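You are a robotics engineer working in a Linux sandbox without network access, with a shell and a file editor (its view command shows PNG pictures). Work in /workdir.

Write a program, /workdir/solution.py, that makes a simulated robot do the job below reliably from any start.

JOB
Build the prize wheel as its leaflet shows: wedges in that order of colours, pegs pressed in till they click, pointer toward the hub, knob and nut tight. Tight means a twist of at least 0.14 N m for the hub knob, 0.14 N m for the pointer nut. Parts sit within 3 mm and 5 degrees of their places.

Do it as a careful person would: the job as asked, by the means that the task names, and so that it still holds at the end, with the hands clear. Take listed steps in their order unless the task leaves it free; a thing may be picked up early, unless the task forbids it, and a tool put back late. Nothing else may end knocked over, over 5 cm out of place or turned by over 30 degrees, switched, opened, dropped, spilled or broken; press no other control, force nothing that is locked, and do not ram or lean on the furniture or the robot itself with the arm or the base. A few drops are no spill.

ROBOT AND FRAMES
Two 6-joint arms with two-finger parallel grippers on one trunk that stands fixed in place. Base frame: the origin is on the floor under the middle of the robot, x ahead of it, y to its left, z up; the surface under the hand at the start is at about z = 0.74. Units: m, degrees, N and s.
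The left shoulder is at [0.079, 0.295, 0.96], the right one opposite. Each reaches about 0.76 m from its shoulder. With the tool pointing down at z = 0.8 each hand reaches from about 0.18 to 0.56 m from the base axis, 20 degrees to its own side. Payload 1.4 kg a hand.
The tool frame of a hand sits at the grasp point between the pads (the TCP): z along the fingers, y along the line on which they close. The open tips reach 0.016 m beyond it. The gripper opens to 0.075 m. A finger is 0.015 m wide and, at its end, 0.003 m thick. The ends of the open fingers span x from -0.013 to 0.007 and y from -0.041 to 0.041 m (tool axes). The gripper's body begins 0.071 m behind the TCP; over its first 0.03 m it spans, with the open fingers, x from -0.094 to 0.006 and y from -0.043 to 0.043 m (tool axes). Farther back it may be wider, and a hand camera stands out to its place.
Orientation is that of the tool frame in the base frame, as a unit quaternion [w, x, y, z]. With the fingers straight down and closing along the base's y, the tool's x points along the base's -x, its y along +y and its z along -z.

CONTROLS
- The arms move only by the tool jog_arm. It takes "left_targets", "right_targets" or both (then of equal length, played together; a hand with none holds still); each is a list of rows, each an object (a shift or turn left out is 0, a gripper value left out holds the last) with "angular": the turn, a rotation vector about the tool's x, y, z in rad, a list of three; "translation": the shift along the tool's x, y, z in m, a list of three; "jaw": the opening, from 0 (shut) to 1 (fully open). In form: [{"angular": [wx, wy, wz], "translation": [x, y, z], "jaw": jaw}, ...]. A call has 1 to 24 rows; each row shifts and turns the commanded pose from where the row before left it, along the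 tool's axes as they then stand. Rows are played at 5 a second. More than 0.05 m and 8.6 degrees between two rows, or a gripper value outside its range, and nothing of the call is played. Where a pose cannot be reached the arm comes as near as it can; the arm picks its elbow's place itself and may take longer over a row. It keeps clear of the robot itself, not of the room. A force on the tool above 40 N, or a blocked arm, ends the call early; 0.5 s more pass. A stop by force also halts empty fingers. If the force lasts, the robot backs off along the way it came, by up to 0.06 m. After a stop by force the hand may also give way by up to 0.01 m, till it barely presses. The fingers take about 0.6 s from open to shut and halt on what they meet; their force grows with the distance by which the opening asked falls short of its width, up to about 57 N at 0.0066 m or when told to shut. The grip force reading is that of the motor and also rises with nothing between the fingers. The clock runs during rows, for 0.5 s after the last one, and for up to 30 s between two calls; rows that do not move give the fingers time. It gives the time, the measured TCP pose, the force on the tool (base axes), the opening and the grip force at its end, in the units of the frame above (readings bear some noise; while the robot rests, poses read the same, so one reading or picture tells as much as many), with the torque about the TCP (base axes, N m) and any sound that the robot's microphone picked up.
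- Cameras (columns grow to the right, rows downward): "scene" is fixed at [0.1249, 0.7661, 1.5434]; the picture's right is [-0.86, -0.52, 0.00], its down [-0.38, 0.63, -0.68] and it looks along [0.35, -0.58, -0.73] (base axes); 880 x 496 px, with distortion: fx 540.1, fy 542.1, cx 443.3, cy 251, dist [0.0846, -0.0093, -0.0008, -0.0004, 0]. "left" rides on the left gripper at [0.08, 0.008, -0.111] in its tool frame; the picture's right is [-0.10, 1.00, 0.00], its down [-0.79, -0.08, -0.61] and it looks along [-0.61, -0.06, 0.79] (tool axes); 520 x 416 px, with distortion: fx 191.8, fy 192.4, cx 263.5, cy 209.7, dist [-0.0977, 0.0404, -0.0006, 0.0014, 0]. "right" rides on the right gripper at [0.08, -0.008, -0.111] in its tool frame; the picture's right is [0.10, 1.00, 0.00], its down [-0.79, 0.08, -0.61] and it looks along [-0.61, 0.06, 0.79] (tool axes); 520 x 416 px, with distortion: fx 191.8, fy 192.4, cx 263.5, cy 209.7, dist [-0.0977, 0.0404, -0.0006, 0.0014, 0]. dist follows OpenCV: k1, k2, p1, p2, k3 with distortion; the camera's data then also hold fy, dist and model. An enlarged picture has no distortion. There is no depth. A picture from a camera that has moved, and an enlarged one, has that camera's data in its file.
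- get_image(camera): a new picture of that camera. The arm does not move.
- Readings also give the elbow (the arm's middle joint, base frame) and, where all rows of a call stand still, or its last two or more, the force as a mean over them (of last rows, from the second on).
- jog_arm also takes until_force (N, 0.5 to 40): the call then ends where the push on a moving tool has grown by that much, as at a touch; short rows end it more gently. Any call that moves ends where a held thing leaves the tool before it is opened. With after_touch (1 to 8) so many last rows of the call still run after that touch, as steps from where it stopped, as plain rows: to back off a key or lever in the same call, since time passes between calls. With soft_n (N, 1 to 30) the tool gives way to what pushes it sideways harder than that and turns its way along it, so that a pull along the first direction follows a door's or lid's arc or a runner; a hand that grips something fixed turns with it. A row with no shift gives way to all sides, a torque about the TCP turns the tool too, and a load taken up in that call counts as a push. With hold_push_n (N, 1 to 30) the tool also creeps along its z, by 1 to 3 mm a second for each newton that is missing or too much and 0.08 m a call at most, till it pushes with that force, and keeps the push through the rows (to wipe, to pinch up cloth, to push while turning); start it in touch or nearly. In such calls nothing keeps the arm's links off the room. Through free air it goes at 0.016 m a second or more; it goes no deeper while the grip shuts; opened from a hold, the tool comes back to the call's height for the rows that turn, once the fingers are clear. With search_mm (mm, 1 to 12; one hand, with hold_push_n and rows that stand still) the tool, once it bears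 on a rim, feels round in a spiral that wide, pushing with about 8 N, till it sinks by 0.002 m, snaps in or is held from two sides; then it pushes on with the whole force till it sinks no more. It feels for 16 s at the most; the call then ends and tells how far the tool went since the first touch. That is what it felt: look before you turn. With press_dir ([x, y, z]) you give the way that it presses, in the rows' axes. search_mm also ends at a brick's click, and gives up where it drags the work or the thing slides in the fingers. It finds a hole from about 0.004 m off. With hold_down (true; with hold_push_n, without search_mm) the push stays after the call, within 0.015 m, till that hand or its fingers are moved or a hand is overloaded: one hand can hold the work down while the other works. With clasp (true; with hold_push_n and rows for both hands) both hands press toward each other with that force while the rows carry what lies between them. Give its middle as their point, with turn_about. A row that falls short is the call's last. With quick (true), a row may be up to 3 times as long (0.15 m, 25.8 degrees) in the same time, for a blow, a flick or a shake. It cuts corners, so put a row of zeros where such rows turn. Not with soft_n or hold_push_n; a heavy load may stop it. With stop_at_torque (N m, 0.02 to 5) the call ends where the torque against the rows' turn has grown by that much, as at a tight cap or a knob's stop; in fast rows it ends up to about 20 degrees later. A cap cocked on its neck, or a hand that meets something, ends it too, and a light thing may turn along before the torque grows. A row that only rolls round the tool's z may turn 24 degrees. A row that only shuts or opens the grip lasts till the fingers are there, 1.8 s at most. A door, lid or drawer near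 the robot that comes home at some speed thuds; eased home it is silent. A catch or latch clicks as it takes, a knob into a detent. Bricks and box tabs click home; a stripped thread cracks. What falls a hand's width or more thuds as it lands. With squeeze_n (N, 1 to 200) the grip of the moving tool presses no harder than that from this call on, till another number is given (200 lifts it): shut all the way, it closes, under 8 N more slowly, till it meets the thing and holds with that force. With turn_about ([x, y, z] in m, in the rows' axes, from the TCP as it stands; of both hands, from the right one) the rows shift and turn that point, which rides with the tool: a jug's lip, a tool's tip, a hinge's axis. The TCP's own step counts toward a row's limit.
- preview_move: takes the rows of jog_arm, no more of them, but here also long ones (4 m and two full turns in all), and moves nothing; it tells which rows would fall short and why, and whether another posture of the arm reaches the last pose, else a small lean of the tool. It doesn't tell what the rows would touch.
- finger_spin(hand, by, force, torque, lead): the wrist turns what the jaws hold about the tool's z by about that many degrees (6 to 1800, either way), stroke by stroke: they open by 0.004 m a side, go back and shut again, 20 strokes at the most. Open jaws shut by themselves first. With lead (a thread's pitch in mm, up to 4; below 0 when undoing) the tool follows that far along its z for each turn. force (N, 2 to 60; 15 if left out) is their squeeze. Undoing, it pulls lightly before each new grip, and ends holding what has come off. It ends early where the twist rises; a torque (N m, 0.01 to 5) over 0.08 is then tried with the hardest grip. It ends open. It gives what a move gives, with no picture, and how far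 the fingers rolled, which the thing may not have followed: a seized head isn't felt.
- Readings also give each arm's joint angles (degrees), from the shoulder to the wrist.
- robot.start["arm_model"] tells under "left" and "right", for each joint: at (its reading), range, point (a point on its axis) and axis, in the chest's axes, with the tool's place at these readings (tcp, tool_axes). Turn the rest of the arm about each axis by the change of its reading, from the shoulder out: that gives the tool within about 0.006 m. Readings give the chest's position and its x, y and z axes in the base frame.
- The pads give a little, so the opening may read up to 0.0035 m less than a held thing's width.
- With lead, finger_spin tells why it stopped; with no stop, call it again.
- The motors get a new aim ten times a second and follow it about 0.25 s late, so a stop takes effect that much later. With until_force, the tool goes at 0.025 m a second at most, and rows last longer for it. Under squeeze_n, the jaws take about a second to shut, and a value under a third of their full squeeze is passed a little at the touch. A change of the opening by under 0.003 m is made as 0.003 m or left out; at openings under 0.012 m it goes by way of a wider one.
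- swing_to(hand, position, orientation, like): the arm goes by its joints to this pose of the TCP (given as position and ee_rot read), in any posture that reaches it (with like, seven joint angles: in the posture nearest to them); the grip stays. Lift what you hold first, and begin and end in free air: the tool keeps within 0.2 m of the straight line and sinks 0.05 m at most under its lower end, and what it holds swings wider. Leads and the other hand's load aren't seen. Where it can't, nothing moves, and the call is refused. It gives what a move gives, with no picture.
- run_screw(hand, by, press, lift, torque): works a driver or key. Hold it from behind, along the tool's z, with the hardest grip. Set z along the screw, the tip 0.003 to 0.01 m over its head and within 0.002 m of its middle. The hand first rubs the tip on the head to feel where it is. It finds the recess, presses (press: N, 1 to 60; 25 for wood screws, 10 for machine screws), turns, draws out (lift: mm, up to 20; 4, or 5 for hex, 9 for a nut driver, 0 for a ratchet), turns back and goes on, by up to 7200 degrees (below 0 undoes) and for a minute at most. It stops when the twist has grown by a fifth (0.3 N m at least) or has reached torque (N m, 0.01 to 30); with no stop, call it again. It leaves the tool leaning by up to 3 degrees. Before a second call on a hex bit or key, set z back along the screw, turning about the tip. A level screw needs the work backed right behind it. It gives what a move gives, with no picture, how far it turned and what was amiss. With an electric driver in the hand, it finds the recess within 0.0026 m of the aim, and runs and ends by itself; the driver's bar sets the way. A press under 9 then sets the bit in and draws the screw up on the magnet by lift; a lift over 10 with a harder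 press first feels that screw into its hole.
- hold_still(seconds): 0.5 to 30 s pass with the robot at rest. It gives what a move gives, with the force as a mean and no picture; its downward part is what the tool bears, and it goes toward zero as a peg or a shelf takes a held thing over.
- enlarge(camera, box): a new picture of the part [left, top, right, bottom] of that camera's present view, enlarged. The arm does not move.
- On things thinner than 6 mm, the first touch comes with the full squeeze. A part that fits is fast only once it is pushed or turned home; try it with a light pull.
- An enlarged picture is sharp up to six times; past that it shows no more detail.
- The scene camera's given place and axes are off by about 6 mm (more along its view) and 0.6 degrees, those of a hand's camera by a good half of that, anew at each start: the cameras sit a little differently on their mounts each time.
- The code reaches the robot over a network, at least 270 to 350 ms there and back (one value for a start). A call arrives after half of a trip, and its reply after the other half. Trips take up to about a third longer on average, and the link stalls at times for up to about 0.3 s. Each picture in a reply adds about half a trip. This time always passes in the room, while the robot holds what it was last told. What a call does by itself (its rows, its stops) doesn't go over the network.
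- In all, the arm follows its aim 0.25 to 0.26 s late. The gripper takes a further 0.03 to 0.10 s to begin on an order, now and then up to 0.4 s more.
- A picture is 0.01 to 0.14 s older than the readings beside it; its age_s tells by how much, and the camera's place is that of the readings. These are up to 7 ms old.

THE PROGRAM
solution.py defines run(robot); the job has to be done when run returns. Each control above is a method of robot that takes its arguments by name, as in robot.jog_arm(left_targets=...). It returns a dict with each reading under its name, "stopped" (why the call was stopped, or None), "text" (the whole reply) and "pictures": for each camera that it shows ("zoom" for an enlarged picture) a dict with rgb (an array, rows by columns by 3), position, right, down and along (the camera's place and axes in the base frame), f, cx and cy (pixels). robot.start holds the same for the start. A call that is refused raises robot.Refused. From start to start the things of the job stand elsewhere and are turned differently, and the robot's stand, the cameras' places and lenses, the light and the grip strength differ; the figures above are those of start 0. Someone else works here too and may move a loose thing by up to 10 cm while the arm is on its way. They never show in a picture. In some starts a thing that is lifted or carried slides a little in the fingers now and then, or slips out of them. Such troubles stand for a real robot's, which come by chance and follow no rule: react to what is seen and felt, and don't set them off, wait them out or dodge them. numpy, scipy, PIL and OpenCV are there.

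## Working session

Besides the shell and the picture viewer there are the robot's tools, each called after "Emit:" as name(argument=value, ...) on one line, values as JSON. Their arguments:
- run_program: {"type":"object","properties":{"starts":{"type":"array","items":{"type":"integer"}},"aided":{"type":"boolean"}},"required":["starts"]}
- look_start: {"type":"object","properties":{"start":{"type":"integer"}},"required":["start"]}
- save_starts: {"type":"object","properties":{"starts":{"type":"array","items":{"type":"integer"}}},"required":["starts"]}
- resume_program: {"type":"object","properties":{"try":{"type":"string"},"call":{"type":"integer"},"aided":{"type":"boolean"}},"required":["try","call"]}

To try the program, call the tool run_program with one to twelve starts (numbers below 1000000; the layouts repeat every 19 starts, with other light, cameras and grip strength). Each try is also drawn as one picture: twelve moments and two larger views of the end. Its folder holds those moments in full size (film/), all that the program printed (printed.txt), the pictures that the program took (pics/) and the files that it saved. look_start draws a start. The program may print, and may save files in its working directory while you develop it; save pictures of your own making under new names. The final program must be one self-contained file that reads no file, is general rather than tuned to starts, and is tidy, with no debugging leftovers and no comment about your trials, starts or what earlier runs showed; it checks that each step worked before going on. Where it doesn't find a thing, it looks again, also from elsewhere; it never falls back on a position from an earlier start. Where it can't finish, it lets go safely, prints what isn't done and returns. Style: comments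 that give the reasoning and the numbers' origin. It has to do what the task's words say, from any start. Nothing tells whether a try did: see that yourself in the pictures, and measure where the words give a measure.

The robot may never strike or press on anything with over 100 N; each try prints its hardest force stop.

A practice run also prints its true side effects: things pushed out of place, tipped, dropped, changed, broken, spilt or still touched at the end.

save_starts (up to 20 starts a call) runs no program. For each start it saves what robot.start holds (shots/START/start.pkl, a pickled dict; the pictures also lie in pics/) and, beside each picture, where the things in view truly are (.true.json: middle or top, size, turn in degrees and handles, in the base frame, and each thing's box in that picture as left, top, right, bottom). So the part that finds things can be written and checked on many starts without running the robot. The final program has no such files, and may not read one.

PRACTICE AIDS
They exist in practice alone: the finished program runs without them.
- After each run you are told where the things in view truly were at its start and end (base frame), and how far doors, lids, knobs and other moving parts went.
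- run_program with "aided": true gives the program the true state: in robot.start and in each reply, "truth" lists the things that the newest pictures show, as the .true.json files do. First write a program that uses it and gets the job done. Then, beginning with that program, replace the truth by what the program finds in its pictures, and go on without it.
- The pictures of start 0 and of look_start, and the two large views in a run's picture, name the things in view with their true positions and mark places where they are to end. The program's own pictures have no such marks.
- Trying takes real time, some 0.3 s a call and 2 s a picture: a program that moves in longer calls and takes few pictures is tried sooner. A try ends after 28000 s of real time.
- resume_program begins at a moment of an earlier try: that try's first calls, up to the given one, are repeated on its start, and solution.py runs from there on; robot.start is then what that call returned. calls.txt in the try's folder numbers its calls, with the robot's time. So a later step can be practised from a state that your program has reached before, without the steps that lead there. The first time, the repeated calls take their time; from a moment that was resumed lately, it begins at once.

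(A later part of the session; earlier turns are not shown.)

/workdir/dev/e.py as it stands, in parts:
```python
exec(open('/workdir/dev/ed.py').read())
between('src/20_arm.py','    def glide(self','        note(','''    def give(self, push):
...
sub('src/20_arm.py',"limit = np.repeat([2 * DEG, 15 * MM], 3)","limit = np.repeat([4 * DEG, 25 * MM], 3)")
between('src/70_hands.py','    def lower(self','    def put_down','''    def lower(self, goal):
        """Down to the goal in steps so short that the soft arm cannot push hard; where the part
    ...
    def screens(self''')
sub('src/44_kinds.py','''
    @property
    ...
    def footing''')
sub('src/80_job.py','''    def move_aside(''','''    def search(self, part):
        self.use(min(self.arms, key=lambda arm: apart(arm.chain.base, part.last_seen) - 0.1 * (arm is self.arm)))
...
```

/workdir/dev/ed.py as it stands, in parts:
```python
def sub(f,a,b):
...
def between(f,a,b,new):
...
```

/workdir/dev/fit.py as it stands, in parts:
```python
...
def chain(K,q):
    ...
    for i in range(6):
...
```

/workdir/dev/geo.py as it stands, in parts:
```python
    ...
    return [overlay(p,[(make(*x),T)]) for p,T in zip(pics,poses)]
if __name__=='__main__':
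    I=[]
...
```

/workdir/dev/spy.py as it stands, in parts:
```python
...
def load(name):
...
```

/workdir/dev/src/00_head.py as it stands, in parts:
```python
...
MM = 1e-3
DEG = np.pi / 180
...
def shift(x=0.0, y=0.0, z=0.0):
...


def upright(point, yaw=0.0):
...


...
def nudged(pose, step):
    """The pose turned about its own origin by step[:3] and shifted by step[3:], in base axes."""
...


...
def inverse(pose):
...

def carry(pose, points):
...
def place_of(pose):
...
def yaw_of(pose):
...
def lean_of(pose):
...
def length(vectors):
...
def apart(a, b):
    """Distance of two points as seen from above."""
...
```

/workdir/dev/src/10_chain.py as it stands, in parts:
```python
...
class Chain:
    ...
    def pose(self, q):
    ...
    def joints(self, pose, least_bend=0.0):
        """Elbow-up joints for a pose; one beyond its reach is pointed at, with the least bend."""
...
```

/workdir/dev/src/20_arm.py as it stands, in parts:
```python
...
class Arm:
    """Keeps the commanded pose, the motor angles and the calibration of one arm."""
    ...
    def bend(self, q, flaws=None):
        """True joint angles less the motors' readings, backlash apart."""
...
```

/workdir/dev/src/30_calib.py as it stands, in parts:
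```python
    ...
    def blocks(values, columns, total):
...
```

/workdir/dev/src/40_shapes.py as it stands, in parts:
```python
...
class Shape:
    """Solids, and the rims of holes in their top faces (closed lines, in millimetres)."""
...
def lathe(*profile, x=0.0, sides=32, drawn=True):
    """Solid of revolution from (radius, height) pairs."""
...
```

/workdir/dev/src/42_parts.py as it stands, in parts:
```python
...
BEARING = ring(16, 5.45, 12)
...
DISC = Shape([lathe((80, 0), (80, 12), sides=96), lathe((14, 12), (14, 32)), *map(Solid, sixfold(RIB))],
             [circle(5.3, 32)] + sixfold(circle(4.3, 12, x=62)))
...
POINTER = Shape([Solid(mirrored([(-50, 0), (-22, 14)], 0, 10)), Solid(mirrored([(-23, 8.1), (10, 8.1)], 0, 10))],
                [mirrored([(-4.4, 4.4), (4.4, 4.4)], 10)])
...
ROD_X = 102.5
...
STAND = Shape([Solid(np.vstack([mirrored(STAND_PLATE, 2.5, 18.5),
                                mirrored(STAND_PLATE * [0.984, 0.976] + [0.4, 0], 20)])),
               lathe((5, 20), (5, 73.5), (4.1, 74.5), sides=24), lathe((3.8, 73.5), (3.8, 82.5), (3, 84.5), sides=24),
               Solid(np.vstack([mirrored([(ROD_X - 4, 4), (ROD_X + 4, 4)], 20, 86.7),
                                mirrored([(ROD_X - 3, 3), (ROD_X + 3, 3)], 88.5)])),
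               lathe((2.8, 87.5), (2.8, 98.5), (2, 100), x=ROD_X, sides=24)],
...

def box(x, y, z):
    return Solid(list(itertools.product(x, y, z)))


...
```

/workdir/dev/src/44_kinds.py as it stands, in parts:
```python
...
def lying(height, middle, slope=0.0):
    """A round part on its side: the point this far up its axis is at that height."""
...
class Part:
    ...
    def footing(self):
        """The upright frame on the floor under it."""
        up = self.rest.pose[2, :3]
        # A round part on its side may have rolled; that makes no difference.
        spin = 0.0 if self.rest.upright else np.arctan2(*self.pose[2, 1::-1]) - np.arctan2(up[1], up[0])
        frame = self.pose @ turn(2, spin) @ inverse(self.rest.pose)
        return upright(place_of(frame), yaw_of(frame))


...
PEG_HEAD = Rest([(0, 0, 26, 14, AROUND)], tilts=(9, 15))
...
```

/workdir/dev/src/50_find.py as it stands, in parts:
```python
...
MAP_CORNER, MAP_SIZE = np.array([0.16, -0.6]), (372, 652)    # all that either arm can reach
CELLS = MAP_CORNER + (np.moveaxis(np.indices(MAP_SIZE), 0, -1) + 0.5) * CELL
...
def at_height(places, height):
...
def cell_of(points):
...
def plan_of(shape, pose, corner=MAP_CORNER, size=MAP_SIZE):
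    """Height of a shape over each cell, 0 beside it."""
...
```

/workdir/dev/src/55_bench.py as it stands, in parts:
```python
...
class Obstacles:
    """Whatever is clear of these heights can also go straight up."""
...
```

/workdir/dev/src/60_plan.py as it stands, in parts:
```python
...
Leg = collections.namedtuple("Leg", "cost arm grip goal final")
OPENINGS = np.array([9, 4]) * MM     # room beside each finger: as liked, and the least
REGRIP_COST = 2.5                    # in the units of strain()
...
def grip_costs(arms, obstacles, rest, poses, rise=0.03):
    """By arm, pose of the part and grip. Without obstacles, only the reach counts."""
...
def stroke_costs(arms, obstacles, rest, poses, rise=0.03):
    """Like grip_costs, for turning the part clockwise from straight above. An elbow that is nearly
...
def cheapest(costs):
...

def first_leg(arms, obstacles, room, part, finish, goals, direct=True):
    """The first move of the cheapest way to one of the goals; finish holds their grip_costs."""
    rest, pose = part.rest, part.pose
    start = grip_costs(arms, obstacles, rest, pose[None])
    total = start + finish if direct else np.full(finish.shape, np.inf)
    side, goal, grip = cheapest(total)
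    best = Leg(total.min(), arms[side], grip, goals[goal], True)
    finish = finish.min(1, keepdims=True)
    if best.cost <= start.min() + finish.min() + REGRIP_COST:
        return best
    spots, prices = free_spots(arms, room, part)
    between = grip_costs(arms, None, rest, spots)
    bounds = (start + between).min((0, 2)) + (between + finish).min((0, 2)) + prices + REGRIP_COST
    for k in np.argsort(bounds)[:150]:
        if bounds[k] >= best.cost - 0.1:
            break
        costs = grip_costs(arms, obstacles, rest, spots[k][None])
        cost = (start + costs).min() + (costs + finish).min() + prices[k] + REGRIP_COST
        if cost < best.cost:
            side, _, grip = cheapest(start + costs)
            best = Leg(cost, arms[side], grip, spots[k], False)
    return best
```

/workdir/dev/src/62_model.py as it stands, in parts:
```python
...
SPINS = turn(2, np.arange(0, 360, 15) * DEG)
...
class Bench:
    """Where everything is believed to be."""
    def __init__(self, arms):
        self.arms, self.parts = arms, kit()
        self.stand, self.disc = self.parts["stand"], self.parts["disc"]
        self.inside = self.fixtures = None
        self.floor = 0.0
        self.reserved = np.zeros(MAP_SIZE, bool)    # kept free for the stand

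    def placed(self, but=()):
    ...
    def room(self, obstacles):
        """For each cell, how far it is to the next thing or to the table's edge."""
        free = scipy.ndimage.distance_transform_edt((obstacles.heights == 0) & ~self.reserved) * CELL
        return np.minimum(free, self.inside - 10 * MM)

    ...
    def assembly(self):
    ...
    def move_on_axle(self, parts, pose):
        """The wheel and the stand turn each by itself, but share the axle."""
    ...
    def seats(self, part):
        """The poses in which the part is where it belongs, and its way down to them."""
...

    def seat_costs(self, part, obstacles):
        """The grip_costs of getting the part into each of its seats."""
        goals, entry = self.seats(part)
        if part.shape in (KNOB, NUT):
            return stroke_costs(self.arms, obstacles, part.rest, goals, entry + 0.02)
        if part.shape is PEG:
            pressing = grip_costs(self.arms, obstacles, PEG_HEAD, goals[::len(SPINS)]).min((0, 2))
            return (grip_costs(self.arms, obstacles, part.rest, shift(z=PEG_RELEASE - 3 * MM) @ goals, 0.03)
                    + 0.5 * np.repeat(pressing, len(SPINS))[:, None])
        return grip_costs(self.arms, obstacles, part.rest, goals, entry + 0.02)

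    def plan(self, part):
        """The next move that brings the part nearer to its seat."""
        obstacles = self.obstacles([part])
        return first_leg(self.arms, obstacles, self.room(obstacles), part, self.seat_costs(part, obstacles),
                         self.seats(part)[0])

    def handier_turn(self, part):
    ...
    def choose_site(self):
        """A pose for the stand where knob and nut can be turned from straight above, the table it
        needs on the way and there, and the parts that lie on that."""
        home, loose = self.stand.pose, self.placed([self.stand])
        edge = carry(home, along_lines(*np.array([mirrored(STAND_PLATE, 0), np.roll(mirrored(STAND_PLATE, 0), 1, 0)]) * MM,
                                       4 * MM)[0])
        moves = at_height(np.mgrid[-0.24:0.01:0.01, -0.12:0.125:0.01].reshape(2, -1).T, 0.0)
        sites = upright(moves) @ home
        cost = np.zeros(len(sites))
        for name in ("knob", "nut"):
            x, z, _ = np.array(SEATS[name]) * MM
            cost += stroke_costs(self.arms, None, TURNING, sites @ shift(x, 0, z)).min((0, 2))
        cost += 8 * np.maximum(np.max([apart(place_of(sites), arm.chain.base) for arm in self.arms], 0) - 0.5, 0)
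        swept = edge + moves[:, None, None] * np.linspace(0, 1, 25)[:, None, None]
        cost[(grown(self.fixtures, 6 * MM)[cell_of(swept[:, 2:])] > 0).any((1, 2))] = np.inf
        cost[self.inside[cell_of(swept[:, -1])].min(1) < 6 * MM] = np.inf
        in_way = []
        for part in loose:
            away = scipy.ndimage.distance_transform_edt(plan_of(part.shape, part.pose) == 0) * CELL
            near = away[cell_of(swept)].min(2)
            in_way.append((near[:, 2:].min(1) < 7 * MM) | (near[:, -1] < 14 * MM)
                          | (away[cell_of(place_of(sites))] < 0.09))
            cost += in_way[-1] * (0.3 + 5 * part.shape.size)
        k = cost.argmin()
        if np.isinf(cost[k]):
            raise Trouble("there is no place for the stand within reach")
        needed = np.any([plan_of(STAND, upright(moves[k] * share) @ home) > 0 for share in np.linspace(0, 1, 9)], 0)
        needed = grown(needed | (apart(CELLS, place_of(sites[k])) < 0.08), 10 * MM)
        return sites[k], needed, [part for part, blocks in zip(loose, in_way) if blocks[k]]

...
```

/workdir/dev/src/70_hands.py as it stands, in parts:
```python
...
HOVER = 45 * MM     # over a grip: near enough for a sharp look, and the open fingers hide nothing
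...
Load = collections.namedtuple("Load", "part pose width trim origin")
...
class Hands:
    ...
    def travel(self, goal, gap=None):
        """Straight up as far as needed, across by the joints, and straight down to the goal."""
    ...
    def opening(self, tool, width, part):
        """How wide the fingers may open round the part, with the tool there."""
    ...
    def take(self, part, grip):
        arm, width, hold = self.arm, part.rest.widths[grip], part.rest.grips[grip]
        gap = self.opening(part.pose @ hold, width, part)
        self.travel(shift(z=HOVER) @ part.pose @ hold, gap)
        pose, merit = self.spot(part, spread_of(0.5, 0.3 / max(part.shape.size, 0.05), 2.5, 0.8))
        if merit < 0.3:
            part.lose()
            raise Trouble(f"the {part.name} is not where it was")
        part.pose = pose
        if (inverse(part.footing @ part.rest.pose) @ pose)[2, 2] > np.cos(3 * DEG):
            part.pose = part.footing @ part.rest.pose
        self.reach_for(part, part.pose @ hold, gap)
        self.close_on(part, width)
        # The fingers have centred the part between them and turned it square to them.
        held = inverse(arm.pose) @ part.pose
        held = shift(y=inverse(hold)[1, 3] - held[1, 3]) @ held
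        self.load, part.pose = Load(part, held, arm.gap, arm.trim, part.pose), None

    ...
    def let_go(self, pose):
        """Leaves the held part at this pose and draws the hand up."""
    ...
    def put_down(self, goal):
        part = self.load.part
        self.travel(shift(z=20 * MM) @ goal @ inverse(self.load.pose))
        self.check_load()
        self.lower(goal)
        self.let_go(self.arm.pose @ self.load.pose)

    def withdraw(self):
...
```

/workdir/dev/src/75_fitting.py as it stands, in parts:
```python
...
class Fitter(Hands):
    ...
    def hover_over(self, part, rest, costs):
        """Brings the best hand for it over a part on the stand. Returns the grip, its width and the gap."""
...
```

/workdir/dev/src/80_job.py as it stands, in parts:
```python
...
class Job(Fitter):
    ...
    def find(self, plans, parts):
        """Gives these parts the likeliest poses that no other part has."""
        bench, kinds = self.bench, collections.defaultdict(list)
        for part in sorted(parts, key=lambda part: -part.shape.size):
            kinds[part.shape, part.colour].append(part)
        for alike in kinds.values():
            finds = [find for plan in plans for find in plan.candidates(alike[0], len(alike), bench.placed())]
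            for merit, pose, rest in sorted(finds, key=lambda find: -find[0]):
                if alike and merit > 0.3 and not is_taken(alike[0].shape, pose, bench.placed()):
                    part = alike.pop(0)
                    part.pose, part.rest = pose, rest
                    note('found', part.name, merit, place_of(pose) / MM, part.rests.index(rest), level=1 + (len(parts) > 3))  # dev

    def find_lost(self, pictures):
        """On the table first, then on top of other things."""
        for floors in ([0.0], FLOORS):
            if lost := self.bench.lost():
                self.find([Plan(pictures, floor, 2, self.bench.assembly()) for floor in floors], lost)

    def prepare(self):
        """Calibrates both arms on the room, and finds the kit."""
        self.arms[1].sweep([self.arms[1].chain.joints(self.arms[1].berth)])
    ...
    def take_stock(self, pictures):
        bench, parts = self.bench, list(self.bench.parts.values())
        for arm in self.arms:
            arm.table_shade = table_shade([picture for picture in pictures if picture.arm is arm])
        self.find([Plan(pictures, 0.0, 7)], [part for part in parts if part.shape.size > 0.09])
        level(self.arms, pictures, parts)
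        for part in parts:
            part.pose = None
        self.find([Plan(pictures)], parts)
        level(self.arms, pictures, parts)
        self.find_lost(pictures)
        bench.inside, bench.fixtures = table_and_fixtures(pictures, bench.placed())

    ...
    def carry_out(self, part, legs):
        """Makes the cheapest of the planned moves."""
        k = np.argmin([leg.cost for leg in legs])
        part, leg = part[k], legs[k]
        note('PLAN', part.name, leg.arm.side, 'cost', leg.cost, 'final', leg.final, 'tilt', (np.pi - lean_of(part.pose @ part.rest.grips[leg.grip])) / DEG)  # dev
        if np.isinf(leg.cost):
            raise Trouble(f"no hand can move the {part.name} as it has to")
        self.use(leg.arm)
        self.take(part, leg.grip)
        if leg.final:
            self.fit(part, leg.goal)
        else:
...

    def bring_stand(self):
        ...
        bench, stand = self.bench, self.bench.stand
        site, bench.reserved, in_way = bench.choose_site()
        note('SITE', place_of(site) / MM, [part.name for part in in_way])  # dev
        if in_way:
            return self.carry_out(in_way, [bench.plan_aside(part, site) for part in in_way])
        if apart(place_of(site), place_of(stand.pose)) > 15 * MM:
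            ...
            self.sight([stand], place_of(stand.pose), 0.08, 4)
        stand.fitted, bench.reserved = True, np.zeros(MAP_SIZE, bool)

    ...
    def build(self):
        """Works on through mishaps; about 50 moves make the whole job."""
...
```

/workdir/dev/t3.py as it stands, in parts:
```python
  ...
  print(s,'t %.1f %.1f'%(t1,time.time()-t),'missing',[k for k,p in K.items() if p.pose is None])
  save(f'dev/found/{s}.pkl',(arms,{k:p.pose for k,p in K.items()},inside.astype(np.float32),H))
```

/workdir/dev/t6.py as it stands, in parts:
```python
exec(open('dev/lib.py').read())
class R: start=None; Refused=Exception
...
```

View /workdir/dev/a.png

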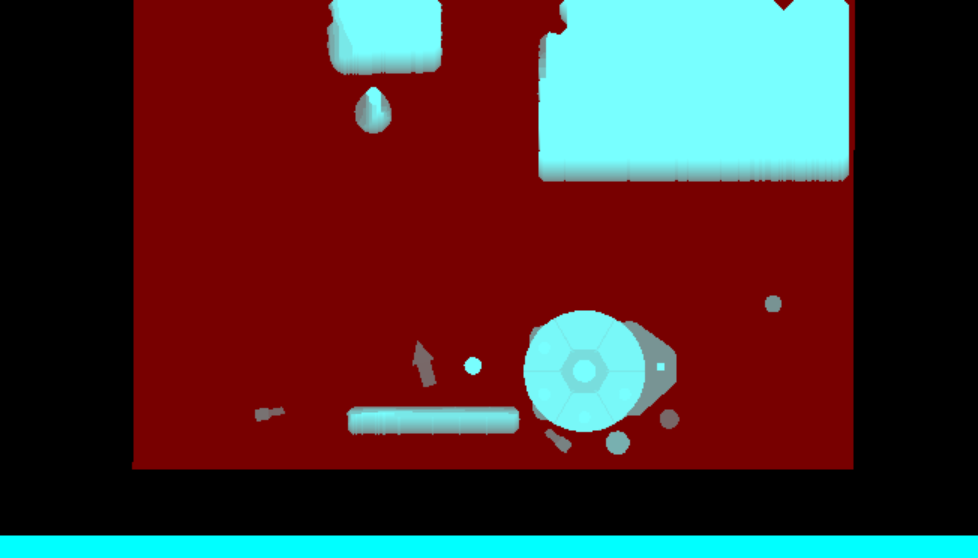

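```bash
cd /workdir; python - <<'EOF'
exec(open('/workdir/dev/ed.py').read())
sub('src/44_kinds.py','''        return upright(place_of(frame), yaw_of(frame))
''','''        return upright(at_height(place_of(frame), max(frame[2, 3], 0.0)), yaw_of(frame))

    def lay(self, pose):
        """Takes this pose, without the small errors that would have it lean or sink into the table."""
        self.pose = pose
        square = self.footing @ self.rest.pose
        if square[:3, 2] @ pose[:3, 2] > np.cos(3 * DEG):
            self.pose = square
''')
sub('src/70_hands.py','''        part.pose = pose
        if (inverse(part.footing @ part.rest.pose) @ pose)[2, 2] > np.cos(3 * DEG):
            part.pose = part.footing @ part.rest.pose
''','''        part.lay(pose)
''')
sub('src/70_hands.py','''        self.let_go(self.arm.pose @ self.load.pose)
''','''        self.let_go(shift(*(place_of(self.arm.pose @ self.load.pose) - place_of(goal))[:2]) @ goal)
''')
sub('src/70_hands.py','''        part = self.load.part
        self.travel(shift(z=20''','''        self.travel(shift(z=20''')
sub('src/80_job.py','''                    part.pose, part.rest = pose, rest
''','''                    part.rest = rest
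                    part.lay(pose)
''')
sub('src/44_kinds.py','at_height(place_of(frame), max(frame[2, 3], 0.0))','np.maximum(place_of(frame), [-np.inf, -np.inf, self.floor])')
sub('src/44_kinds.py','np.maximum(place_of(frame), [-np.inf, -np.inf, self.floor])','place_of(frame)')
sub('src/44_kinds.py','''            self.pose = square
''','''            self.pose = shift(z=-min(self.footing[2, 3], 0.0)) @ square
''')
sub('src/80_job.py','''                    part.rest = rest
                    part.lay(pose)
''','''                    part.pose, part.rest = pose, rest
''')
sub('src/80_job.py','''        self.find_lost(pictures)
        bench.inside''','''        self.find_lost(pictures)
        bench.inside''')
sub('src/80_job.py','''for floor in floors], lost)
''','''for floor in floors], lost)
        for part in self.bench.placed(self.bench.assembly()):
            part.lay(part.pose)
''')
# planner
between('src/60_plan.py','def first_leg(','    total = start','''def first_leg(arms, obstacles, room, part, start, finish, goals):
    """The first move of the cheapest way to one of the goals, or by way of a spot if there are none.

    start and finish are the grip_costs where the part is and where it is to go.
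    """
    rest, direct = part.rest, goals is not None
''')
sub('src/60_plan.py','''    total = start + finish if direct else np.full(finish.shape, np.inf)
    side, goal, grip = cheapest(total)
    best = Leg(total.min(), arms[side], grip, goals[goal], True)
''','''    side, goal, grip = cheapest(start + finish)
    best = Leg((start + finish).min(), arms[side], grip, goals[goal], True) if direct else NO_LEG
''')
sub('src/60_plan.py','''OPENINGS = ''','''NO_LEG = Leg(np.inf, None, None, None, False)
OPENINGS = ''')
sub('src/62_model.py','''        self.reserved = np.zeros(MAP_SIZE, bool)    # kept free for the stand
''','')
sub('src/62_model.py','(obstacles.heights == 0) & ~self.reserved','obstacles.heights == 0')
sub('src/62_model.py','''        return first_leg(self.arms, obstacles, self.room(obstacles), part, self.seat_costs(part, obstacles),
                         self.seats(part)[0])
''','''        return first_leg(self.arms, obstacles, self.room(obstacles), part, self.pick_costs(part, obstacles),
                         self.seat_costs(part, obstacles), self.seats(part)[0])
''')
sub('src/62_model.py','''    def seat_costs(self''','''    def pick_costs(self, part, obstacles):
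        return grip_costs(self.arms, obstacles, part.rest, part.pose[None])

    def seat_costs(self''')
between('src/62_model.py','''        needed = np.any(''',None,'''        # The way there and the finished wheel are kept free.
        reserved = np.max([plan_of(STAND, upright(moves[k] * share) @ home) for share in np.linspace(0, 1, 9)], 0)
        reserved = np.maximum(np.minimum(reserved, 0.02), plan_of(FINISHED, sites[k]))
        blocking = [part for part, blocks in zip(loose, in_way) if blocks[k]]
        for part in loose:    # what the wheel would shut in has to go too
            if part not in blocking and part.shape not in (BEARING, DISC) and apart(place_of(part.pose), place_of(sites[k])) < 0.22:
                others = self.placed([part, self.stand, self.disc, *blocking])
                then = self.pick_costs(part, Obstacles(np.maximum(self.fixtures, plan_of(FINISHED, sites[k])), others)).min()
                if then > self.pick_costs(part, Obstacles(self.fixtures, others)).min() + 2:
                    blocking.append(part)
        return sites[k], reserved, blocking

    def plan_aside(self, part, site, reserved=0.0):
        """A move that gets the part out of the way, to where it is handy for the stand at this site."""
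        obstacles = Obstacles(np.maximum(self.fixtures, reserved), self.placed([part]))
        # What matters of its seat is about where it is and which way up.
        goals = site @ shift(ROD_X * MM * (part.name in ("post", "pointer", "nut")), 0, 0.06) @ SPINS
        finish = grip_costs(self.arms, None, part.rest, goals[:1] if part.shape is POINTER else goals)
        return first_leg(self.arms, obstacles, self.room(obstacles), part, self.pick_costs(part, self.obstacles([part])),
                         finish, None)
''')
sub('src/60_plan.py','''    side, goal, grip = cheapest(start + finish)
    best = Leg((start + finish).min(), arms[side], grip, goals[goal], True) if direct else NO_LEG
''','''    side, goal, grip = cheapest(start + finish)
    best = NO_LEG if goals is None else Leg((start + finish).min(), arms[side], grip, goals[goal], True)
''')
sub('src/60_plan.py','''    rest, direct = part.rest, goals is not None
''','''    rest = part.rest
''')
sub('src/42_parts.py','''

def box(x, y, z):''','''# The room that the whole takes up when it is built.
FINISHED = Shape(STAND.solids + [lathe((80, 30), (80, 57)), lathe((69, 57), (69, 73)), lathe((16, 57), (16, 104)),
                                 lathe((11, 20), (11, 110), x=ROD_X)])


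def box(x, y, z):''')
sub('src/80_job.py','site, bench.reserved, in_way =','site, reserved, in_way =')
sub('src/80_job.py','bench.plan_aside(part, site)','bench.plan_aside(part, site, reserved)')
sub('src/80_job.py','stand.fitted, bench.reserved = True, np.zeros(MAP_SIZE, bool)','stand.fitted = True')
sub('src/80_job.py',"note('PLAN', part.name, leg.arm.side, 'cost', leg.cost, 'final', leg.final, 'tilt', (np.pi - lean_of(part.pose @ part.rest.grips[leg.grip])) / DEG)","note('PLAN', part.name, leg.arm.side if leg.arm else '-', 'cost', leg.cost, 'final', leg.final, 'tilt', (np.pi - lean_of(part.pose @ part.rest.grips[leg.grip or 0])) / DEG)")
EOF
cat > dev/dry.py <<'EOF'
exec(open('dev/lib.py').read())
import traceback
OUT=[]
def note(*a,level=1):
    if a[0]=='PLAN': OUT.append('%s%s%s%s'%(a[1].replace(' wedge','').replace('peg ','p'),a[2][0].upper(),'' if a[6] else '>','(%.0f)'%a[4] if a[4]>(4 if a[6] else 7) else '')+('/%d'%a[8] if a[8]>38 else ''))
    if a[0]=='TURN': OUT.append('turn%d'%a[1])
    if a[0]=='HOVER' and a[3]>3: OUT.append('hover(%.0f)'%a[3])
    if a[0]=='TROUBLE': OUT.append('\n  !! %s'%a[1])
    if a[0]=='travel' and a[3]<2: OUT.append('e%d'%a[3])
def checkpoint(job): pass
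print_=print
def print(*a): pass
def review(*a): pass
class Rb: Refused=ZeroDivisionError
def teleport(s,way,jaw=None): s.motors=way[-1]-s.bend(way[-1]); s.play=s.play*0; s.gap=jaw or s.gap
Arm.sweep=teleport; Arm.settle=lambda *a:None
class Dry(Job):
    def at(s,T): teleport(s.arm,[s.arm.chain.joints(T,12*DEG)])
    def take(s,part,grip):
        hold=part.rest.grips[grip];w=part.rest.widths[grip]
        s.travel(shift(z=HOVER)@part.pose@hold,s.opening(part.pose@hold,w,part))
        if s.rng.random()<s.p:
            room=s.bench.room(s.bench.obstacles([part]));r=length(carry(inverse(part.footing)@part.pose,part.shape.corners)[:,:2]).max()
            for _ in range(30):
                a=s.rng.uniform(0,7);T=shift(*s.rng.uniform(.04,.1)*np.array([np.cos(a),np.sin(a)]))@part.pose
                if room[cell_of(place_of(T))]>r+.008 and min(apart(place_of(T),b.chain.base) for b in s.arms)<.66: part.pose=T;OUT.append('MOVED');return 1
        s.at(part.pose@hold);s.arm.gap=w;s.load=Load(part,inverse(hold),w,0,part.pose);part.pose=None
    def drop(s,goal,up):
        if s.load is None: return
        s.travel(shift(z=up)@goal@inverse(s.load.pose));p=s.load.part;p.pose=goal;s.load=None;return p
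    def fit(s,part,goal):
        if s.drop(goal,s.bench.seats(part)[1]+.025): part.fitted=True
    def put_down(s,goal): s.drop(nudged(goal,np.r_[0,0,s.rng.normal(0,.03),s.rng.normal(0,.001,2),0]),.02)
    def press(s,peg):
        s.hover_over(peg,PEG_HEAD,grip_costs(s.arms,s.bench.obstacles([peg]),PEG_HEAD,peg.pose[None])[:,0]);peg.fast=True
    def screw(s,part):
        s.hover_over(part,part.rest,stroke_costs(s.arms,s.bench.obstacles([part]),part.rest,(shift(z=.003)@part.pose)[None])[:,0]);part.fast=True
    def sight(s,*a): pass
    def look_round(s,*a): pass
    def withdraw(s): s.shaken=False; assert not s.load
    def slide(s,parts,handle,hold,width,path): s.bench.move_on_axle(parts,path[-1]);s.at(shift(z=HOVER)@path[-1]@hold)
    def search(s,part): raise ValueError
def job_of(s,seed=0,p=0):
    arms,poses,inside,H=load(f'dev/found/{s}.pkl');J=Dry.__new__(Dry);B=J.bench=Bench(arms);B.inside,B.fixtures=inside,H
    J.arms=arms;J.arm=arms[1];J.load=None;J.shaken=J.unsure=False;J.rng=np.random.default_rng(seed*100+s);J.p=p
    for a in arms: a.shunned=[];a.robot=Rb
    for k in poses: B.parts[k].pose=poses[k]
    if s==9: B.parts['bearing'].pose=upright([.73,-.157,0]);B.fixtures[(apart(CELLS,[.73,-.157])<.024)]=0
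    if s==11: B.parts['peg 6'].pose=upright([.37,.122,.015],-78*DEG)@lying(7,18.5)
    for q in B.placed(): q.lay(q.pose)
    return J
def mapof(B,s):
    I=(np.dstack([np.sqrt(B.obstacles().heights/.1).clip(0,1)*255]*2+[(B.inside>0)*120]).astype(np.uint8)[::-1,::-1])[50:-40,60:-30].copy();cv2.putText(I,str(s),(10,40),0,1,(255,255,255),2);return I
if __name__=='__main__':
  MISHAPS=0;p=float(sys.argv[1]);seed=int(sys.argv[2])
  for s in map(int,sys.argv[3:]):
    J=job_of(s,seed,p);t=time.time();OUT.clear()
    try: J.build()
    except Exception: OUT.append(traceback.format_exc()[-400:])
    ok=all(q.done for q in J.bench.parts.values())
    print_(s,'OK' if ok else 'FAIL','t%.0f'%(time.time()-t),(place_of(J.bench.stand.pose)[:2]*100).round(),len(OUT),' '.join(OUT if not os.getenv('Q') else OUT[-4:]*(not ok)),flush=True)
    if not ok: cv2.imwrite(f'dev/fail{s}.png',mapof(J.bench,s))
EOF
export OMP_NUM_THREADS=1 OPENBLAS_NUM_THREADS=1; (python dev/dry.py 0 0 0 1 2 3 4 5 6 7 8 9 > dev/o1 &  python dev/dry.py 0 0 10 11 12 13 14 15 16 17 18 > dev/o2; wait); cat dev/o1 dev/o2
```

```text
0 FAIL t16 [41. 13.] 16 collarL> postL> blueL> p1R> bearingL discL blueL yellowL/42 orangeR> orangeL purpleR> purpleL greenR> greenL redL(inf) 
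  !! no hand can move the red wedge as it has to
1 OK t32 [41. -8.] 29 nutR> postR> knobL> p6L> p5L> p1R> bearingR discL greenR yellowR redR blueR purpleR orangeR p6L p3L/42 p5L p1R p2L> p2L p4L> p4L turn-149 collarR knobR> knobR postR pointerR nutR
2 FAIL t24 [41. -4.] 23 postR> purpleL> orangeL> bearingL discL blueR yellowR redR purpleL orangeL> orangeL greenR> greenR p4L/42 p2L p1R> p1R p5L>(7) p5L p3L>(10) p3L p6L(inf) 
  !! no hand can move the peg 6 as it has to
3 FAIL t12 [39. -4.] 6 purpleL> p3R> p5L>(8) p6L>(8) bearingL(inf) 
  !! no hand can move the bearing as it has to
4 FAIL t27 [40.  5.] 25 knobL> nutR> postL> bearingL> p2L> bearingL discL yellowR blueR greenR orangeR purpleR redR> redL p2L p6L> p6L p5L> p5L p4L>(7) p4L p1L>(8) p1L p3L(inf) 
  !! no hand can move the peg 3 as it has to
5 OK t28 [ 46. -10.] 33 collarR> knobR> bearingL> p4R>(11) p3R>(16) bearingL discL orangeR yellowR redR purpleR blueR> blueR greenR>(8) greenR(4) p1L p4R(5) p3R> p3R p5L> p5L p6L>(8) p6L p2L>(8) p2L turn-75 collarR knobR postL> postR pointerL>(7) pointerR nutR
6 FAIL t22 [37. -7.] 23 collarL> bearingL> knobL> orangeL> p2L> bearingL discL orangeL blueR yellowR purpleR greenR> greenR redR> redR p1L/42 p2L p5L p6L/42 p4L> p4L p3L(inf) 
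  !! no hand can move the peg 3 as it has to
7 FAIL t20 [42. -4.] 19 postR> nutL> p6R> bearingR discL blueR yellowR redR greenR purpleR orangeR p6R p1R/42 p4L p3L p5L>(9) p5L p2L(inf) 
  !! no hand can move the peg 2 as it has to
8 FAIL t8 [63. -1.] 6 collarR> bearingR> orangeL> p1R> pointer->(inf) 
  !! no hand can move the pointer as it has to
9 FAIL t12 [63. -5.] 7 collarR> postR> knobR> p3L> p6R>(8) orange->(inf) 
  !! no hand can move the orange wedge as it has to
10 FAIL t23 [42.  2.] 24 nutR> bearingL> collarR> orangeL> p6L> bearingL discL purpleR blueR redR orangeL greenR> greenR yellowR> yellowL p3L/42 p4L p6L p1L>(8) p1L p2L>(8) p2L p5L(inf) 
  !! no hand can move the peg 5 as it has to
11 FAIL t29 [36. -7.] 25 collarL> nutR> bearingL> orangeL> p4L> p5R>(7) bearingL discL blueR redR orangeL> orangeL purpleR> purpleR yellowR> yellowR turn-29 greenR p4L p5R p2L> p2L p1L(5)/42 p3L(inf) 
  !! no hand can move the peg 3 as it has to
12 OK t33 [37. -6.] 29 collarL> orangeL> p5R> p6R>(7) bearingR discL purpleR redR greenR yellowR orangeL> orangeL blueR> blueR p5R p1L p6R p4L> p4L p3R>(8) p3R p2L>(11) p2R(4)/42 turn60 collarL knobR postL pointerL nutR
13 OK t26 [36.  2.] 29 collarL> knobR> nutR> orangeL> bearingL discL orangeL yellowR redR purpleR> purpleR blueR> blueR turn29 greenR p4L/42 p5L p6L p3L(5) p2L> p2L p1L>(8) p1L turn-149 collarL knobR postL pointerL nutR
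14 OK t34 [41. 13.] 32 collarL> postL> nutL> knobL> bearingR> p6L> bearingL discL greenR blueR yellowR orangeR> orangeL purpleR> purpleL redR> redL p6L p3L p1L p2L> p2L p5L> p5L p4L>(8) p4R turn-164 collarL knobL postL pointerL nutL
15 FAIL t28 [ 36. -10.] 24 collarL> knobR> orangeL> p5L> nutR> bearingL discL orangeL yellowR purpleR blueR redR> redR greenR> greenR p1L/42 p5L p3L(4) p6L> p6L p2R>(8) p2L p4L(inf) 
  !! no hand can move the peg 4 as it has to
16 OK t25 [41.  5.] 32 bearingL> nutR> knobR> pointerL> bearingL discL yellowR greenR purpleR blueR orangeL> orangeL redR>(8) redR p1L p3L> p3L p4L> p4L p2L> p2L p5L> p5L p6L> p6L turn29 collarR knobR> knobL postR pointerL nutR
17 OK t32 [41. -6.] 34 collarR> postL> knobR> bearingL> nutL> purpleL>/42 p3L> p5L> p4L>(7) bearingL discL orangeR yellowR greenR purpleL blueR> blueR redR> redR p4L p5L p3L p2L p6L> p6L p1L> p1L turn-45 collarR knobR postR pointerR nutL> nutR
18 FAIL t11 [61.  4.] 7 nutR> collarL> knobR> orangeL> p3L> purple->(inf) 
  !! no hand can move the purple wedge as it has to
```

```bash
cd /workdir; ls dev dev/src; wc -l dev/src/*.py
```

```text
dev:
a.png
b.png
ba.py
build.py
c.png
dry.py
dry0.pkl
dry9.pkl
e.py
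ed.py
fail0.png
fail10.png
fail11.png
fail15.png
fail18.png
fail2.png
fail3.png
fail4.png
fail6.png
fail7.png
fail8.png
fail9.png
fit.py
fits.py
found
full.py
geo.py
geo2.pkl
kin0.py
lay.py
lib.py
log.sh
m.py
mask.png
mos.pkl
o1
o2
obs.pkl
plot.py
reach.py
sfm.py
spy.py
src
sum.py
t.py
t2.py
t3.py
t4.py
t5.py
t6.py
x1.py
x2.py
x3.py
x4.py
x5.py
x6.py
x7.py
x8.py

dev/src:
00_head.py
10_chain.py
20_arm.py
30_calib.py
40_shapes.py
42_parts.py
44_kinds.py
45_fit.py
50_find.py
55_bench.py
60_plan.py
62_model.py
70_hands.py
75_fitting.py
78_review.py
80_job.py
   113 dev/src/00_head.py
    94 dev/src/10_chain.py
   254 dev/src/20_arm.py
   108 dev/src/30_calib.py
   101 dev/src/40_shapes.py
    59 dev/src/42_parts.py
    91 dev/src/44_kinds.py
   115 dev/src/45_fit.py
   229 dev/src/50_find.py
    73 dev/src/55_bench.py
   103 dev/src/60_plan.py
   169 dev/src/62_model.py
   263 dev/src/70_hands.py
   203 dev/src/75_fitting.py
    63 dev/src/78_review.py
   199 dev/src/80_job.py
  2237 total
```

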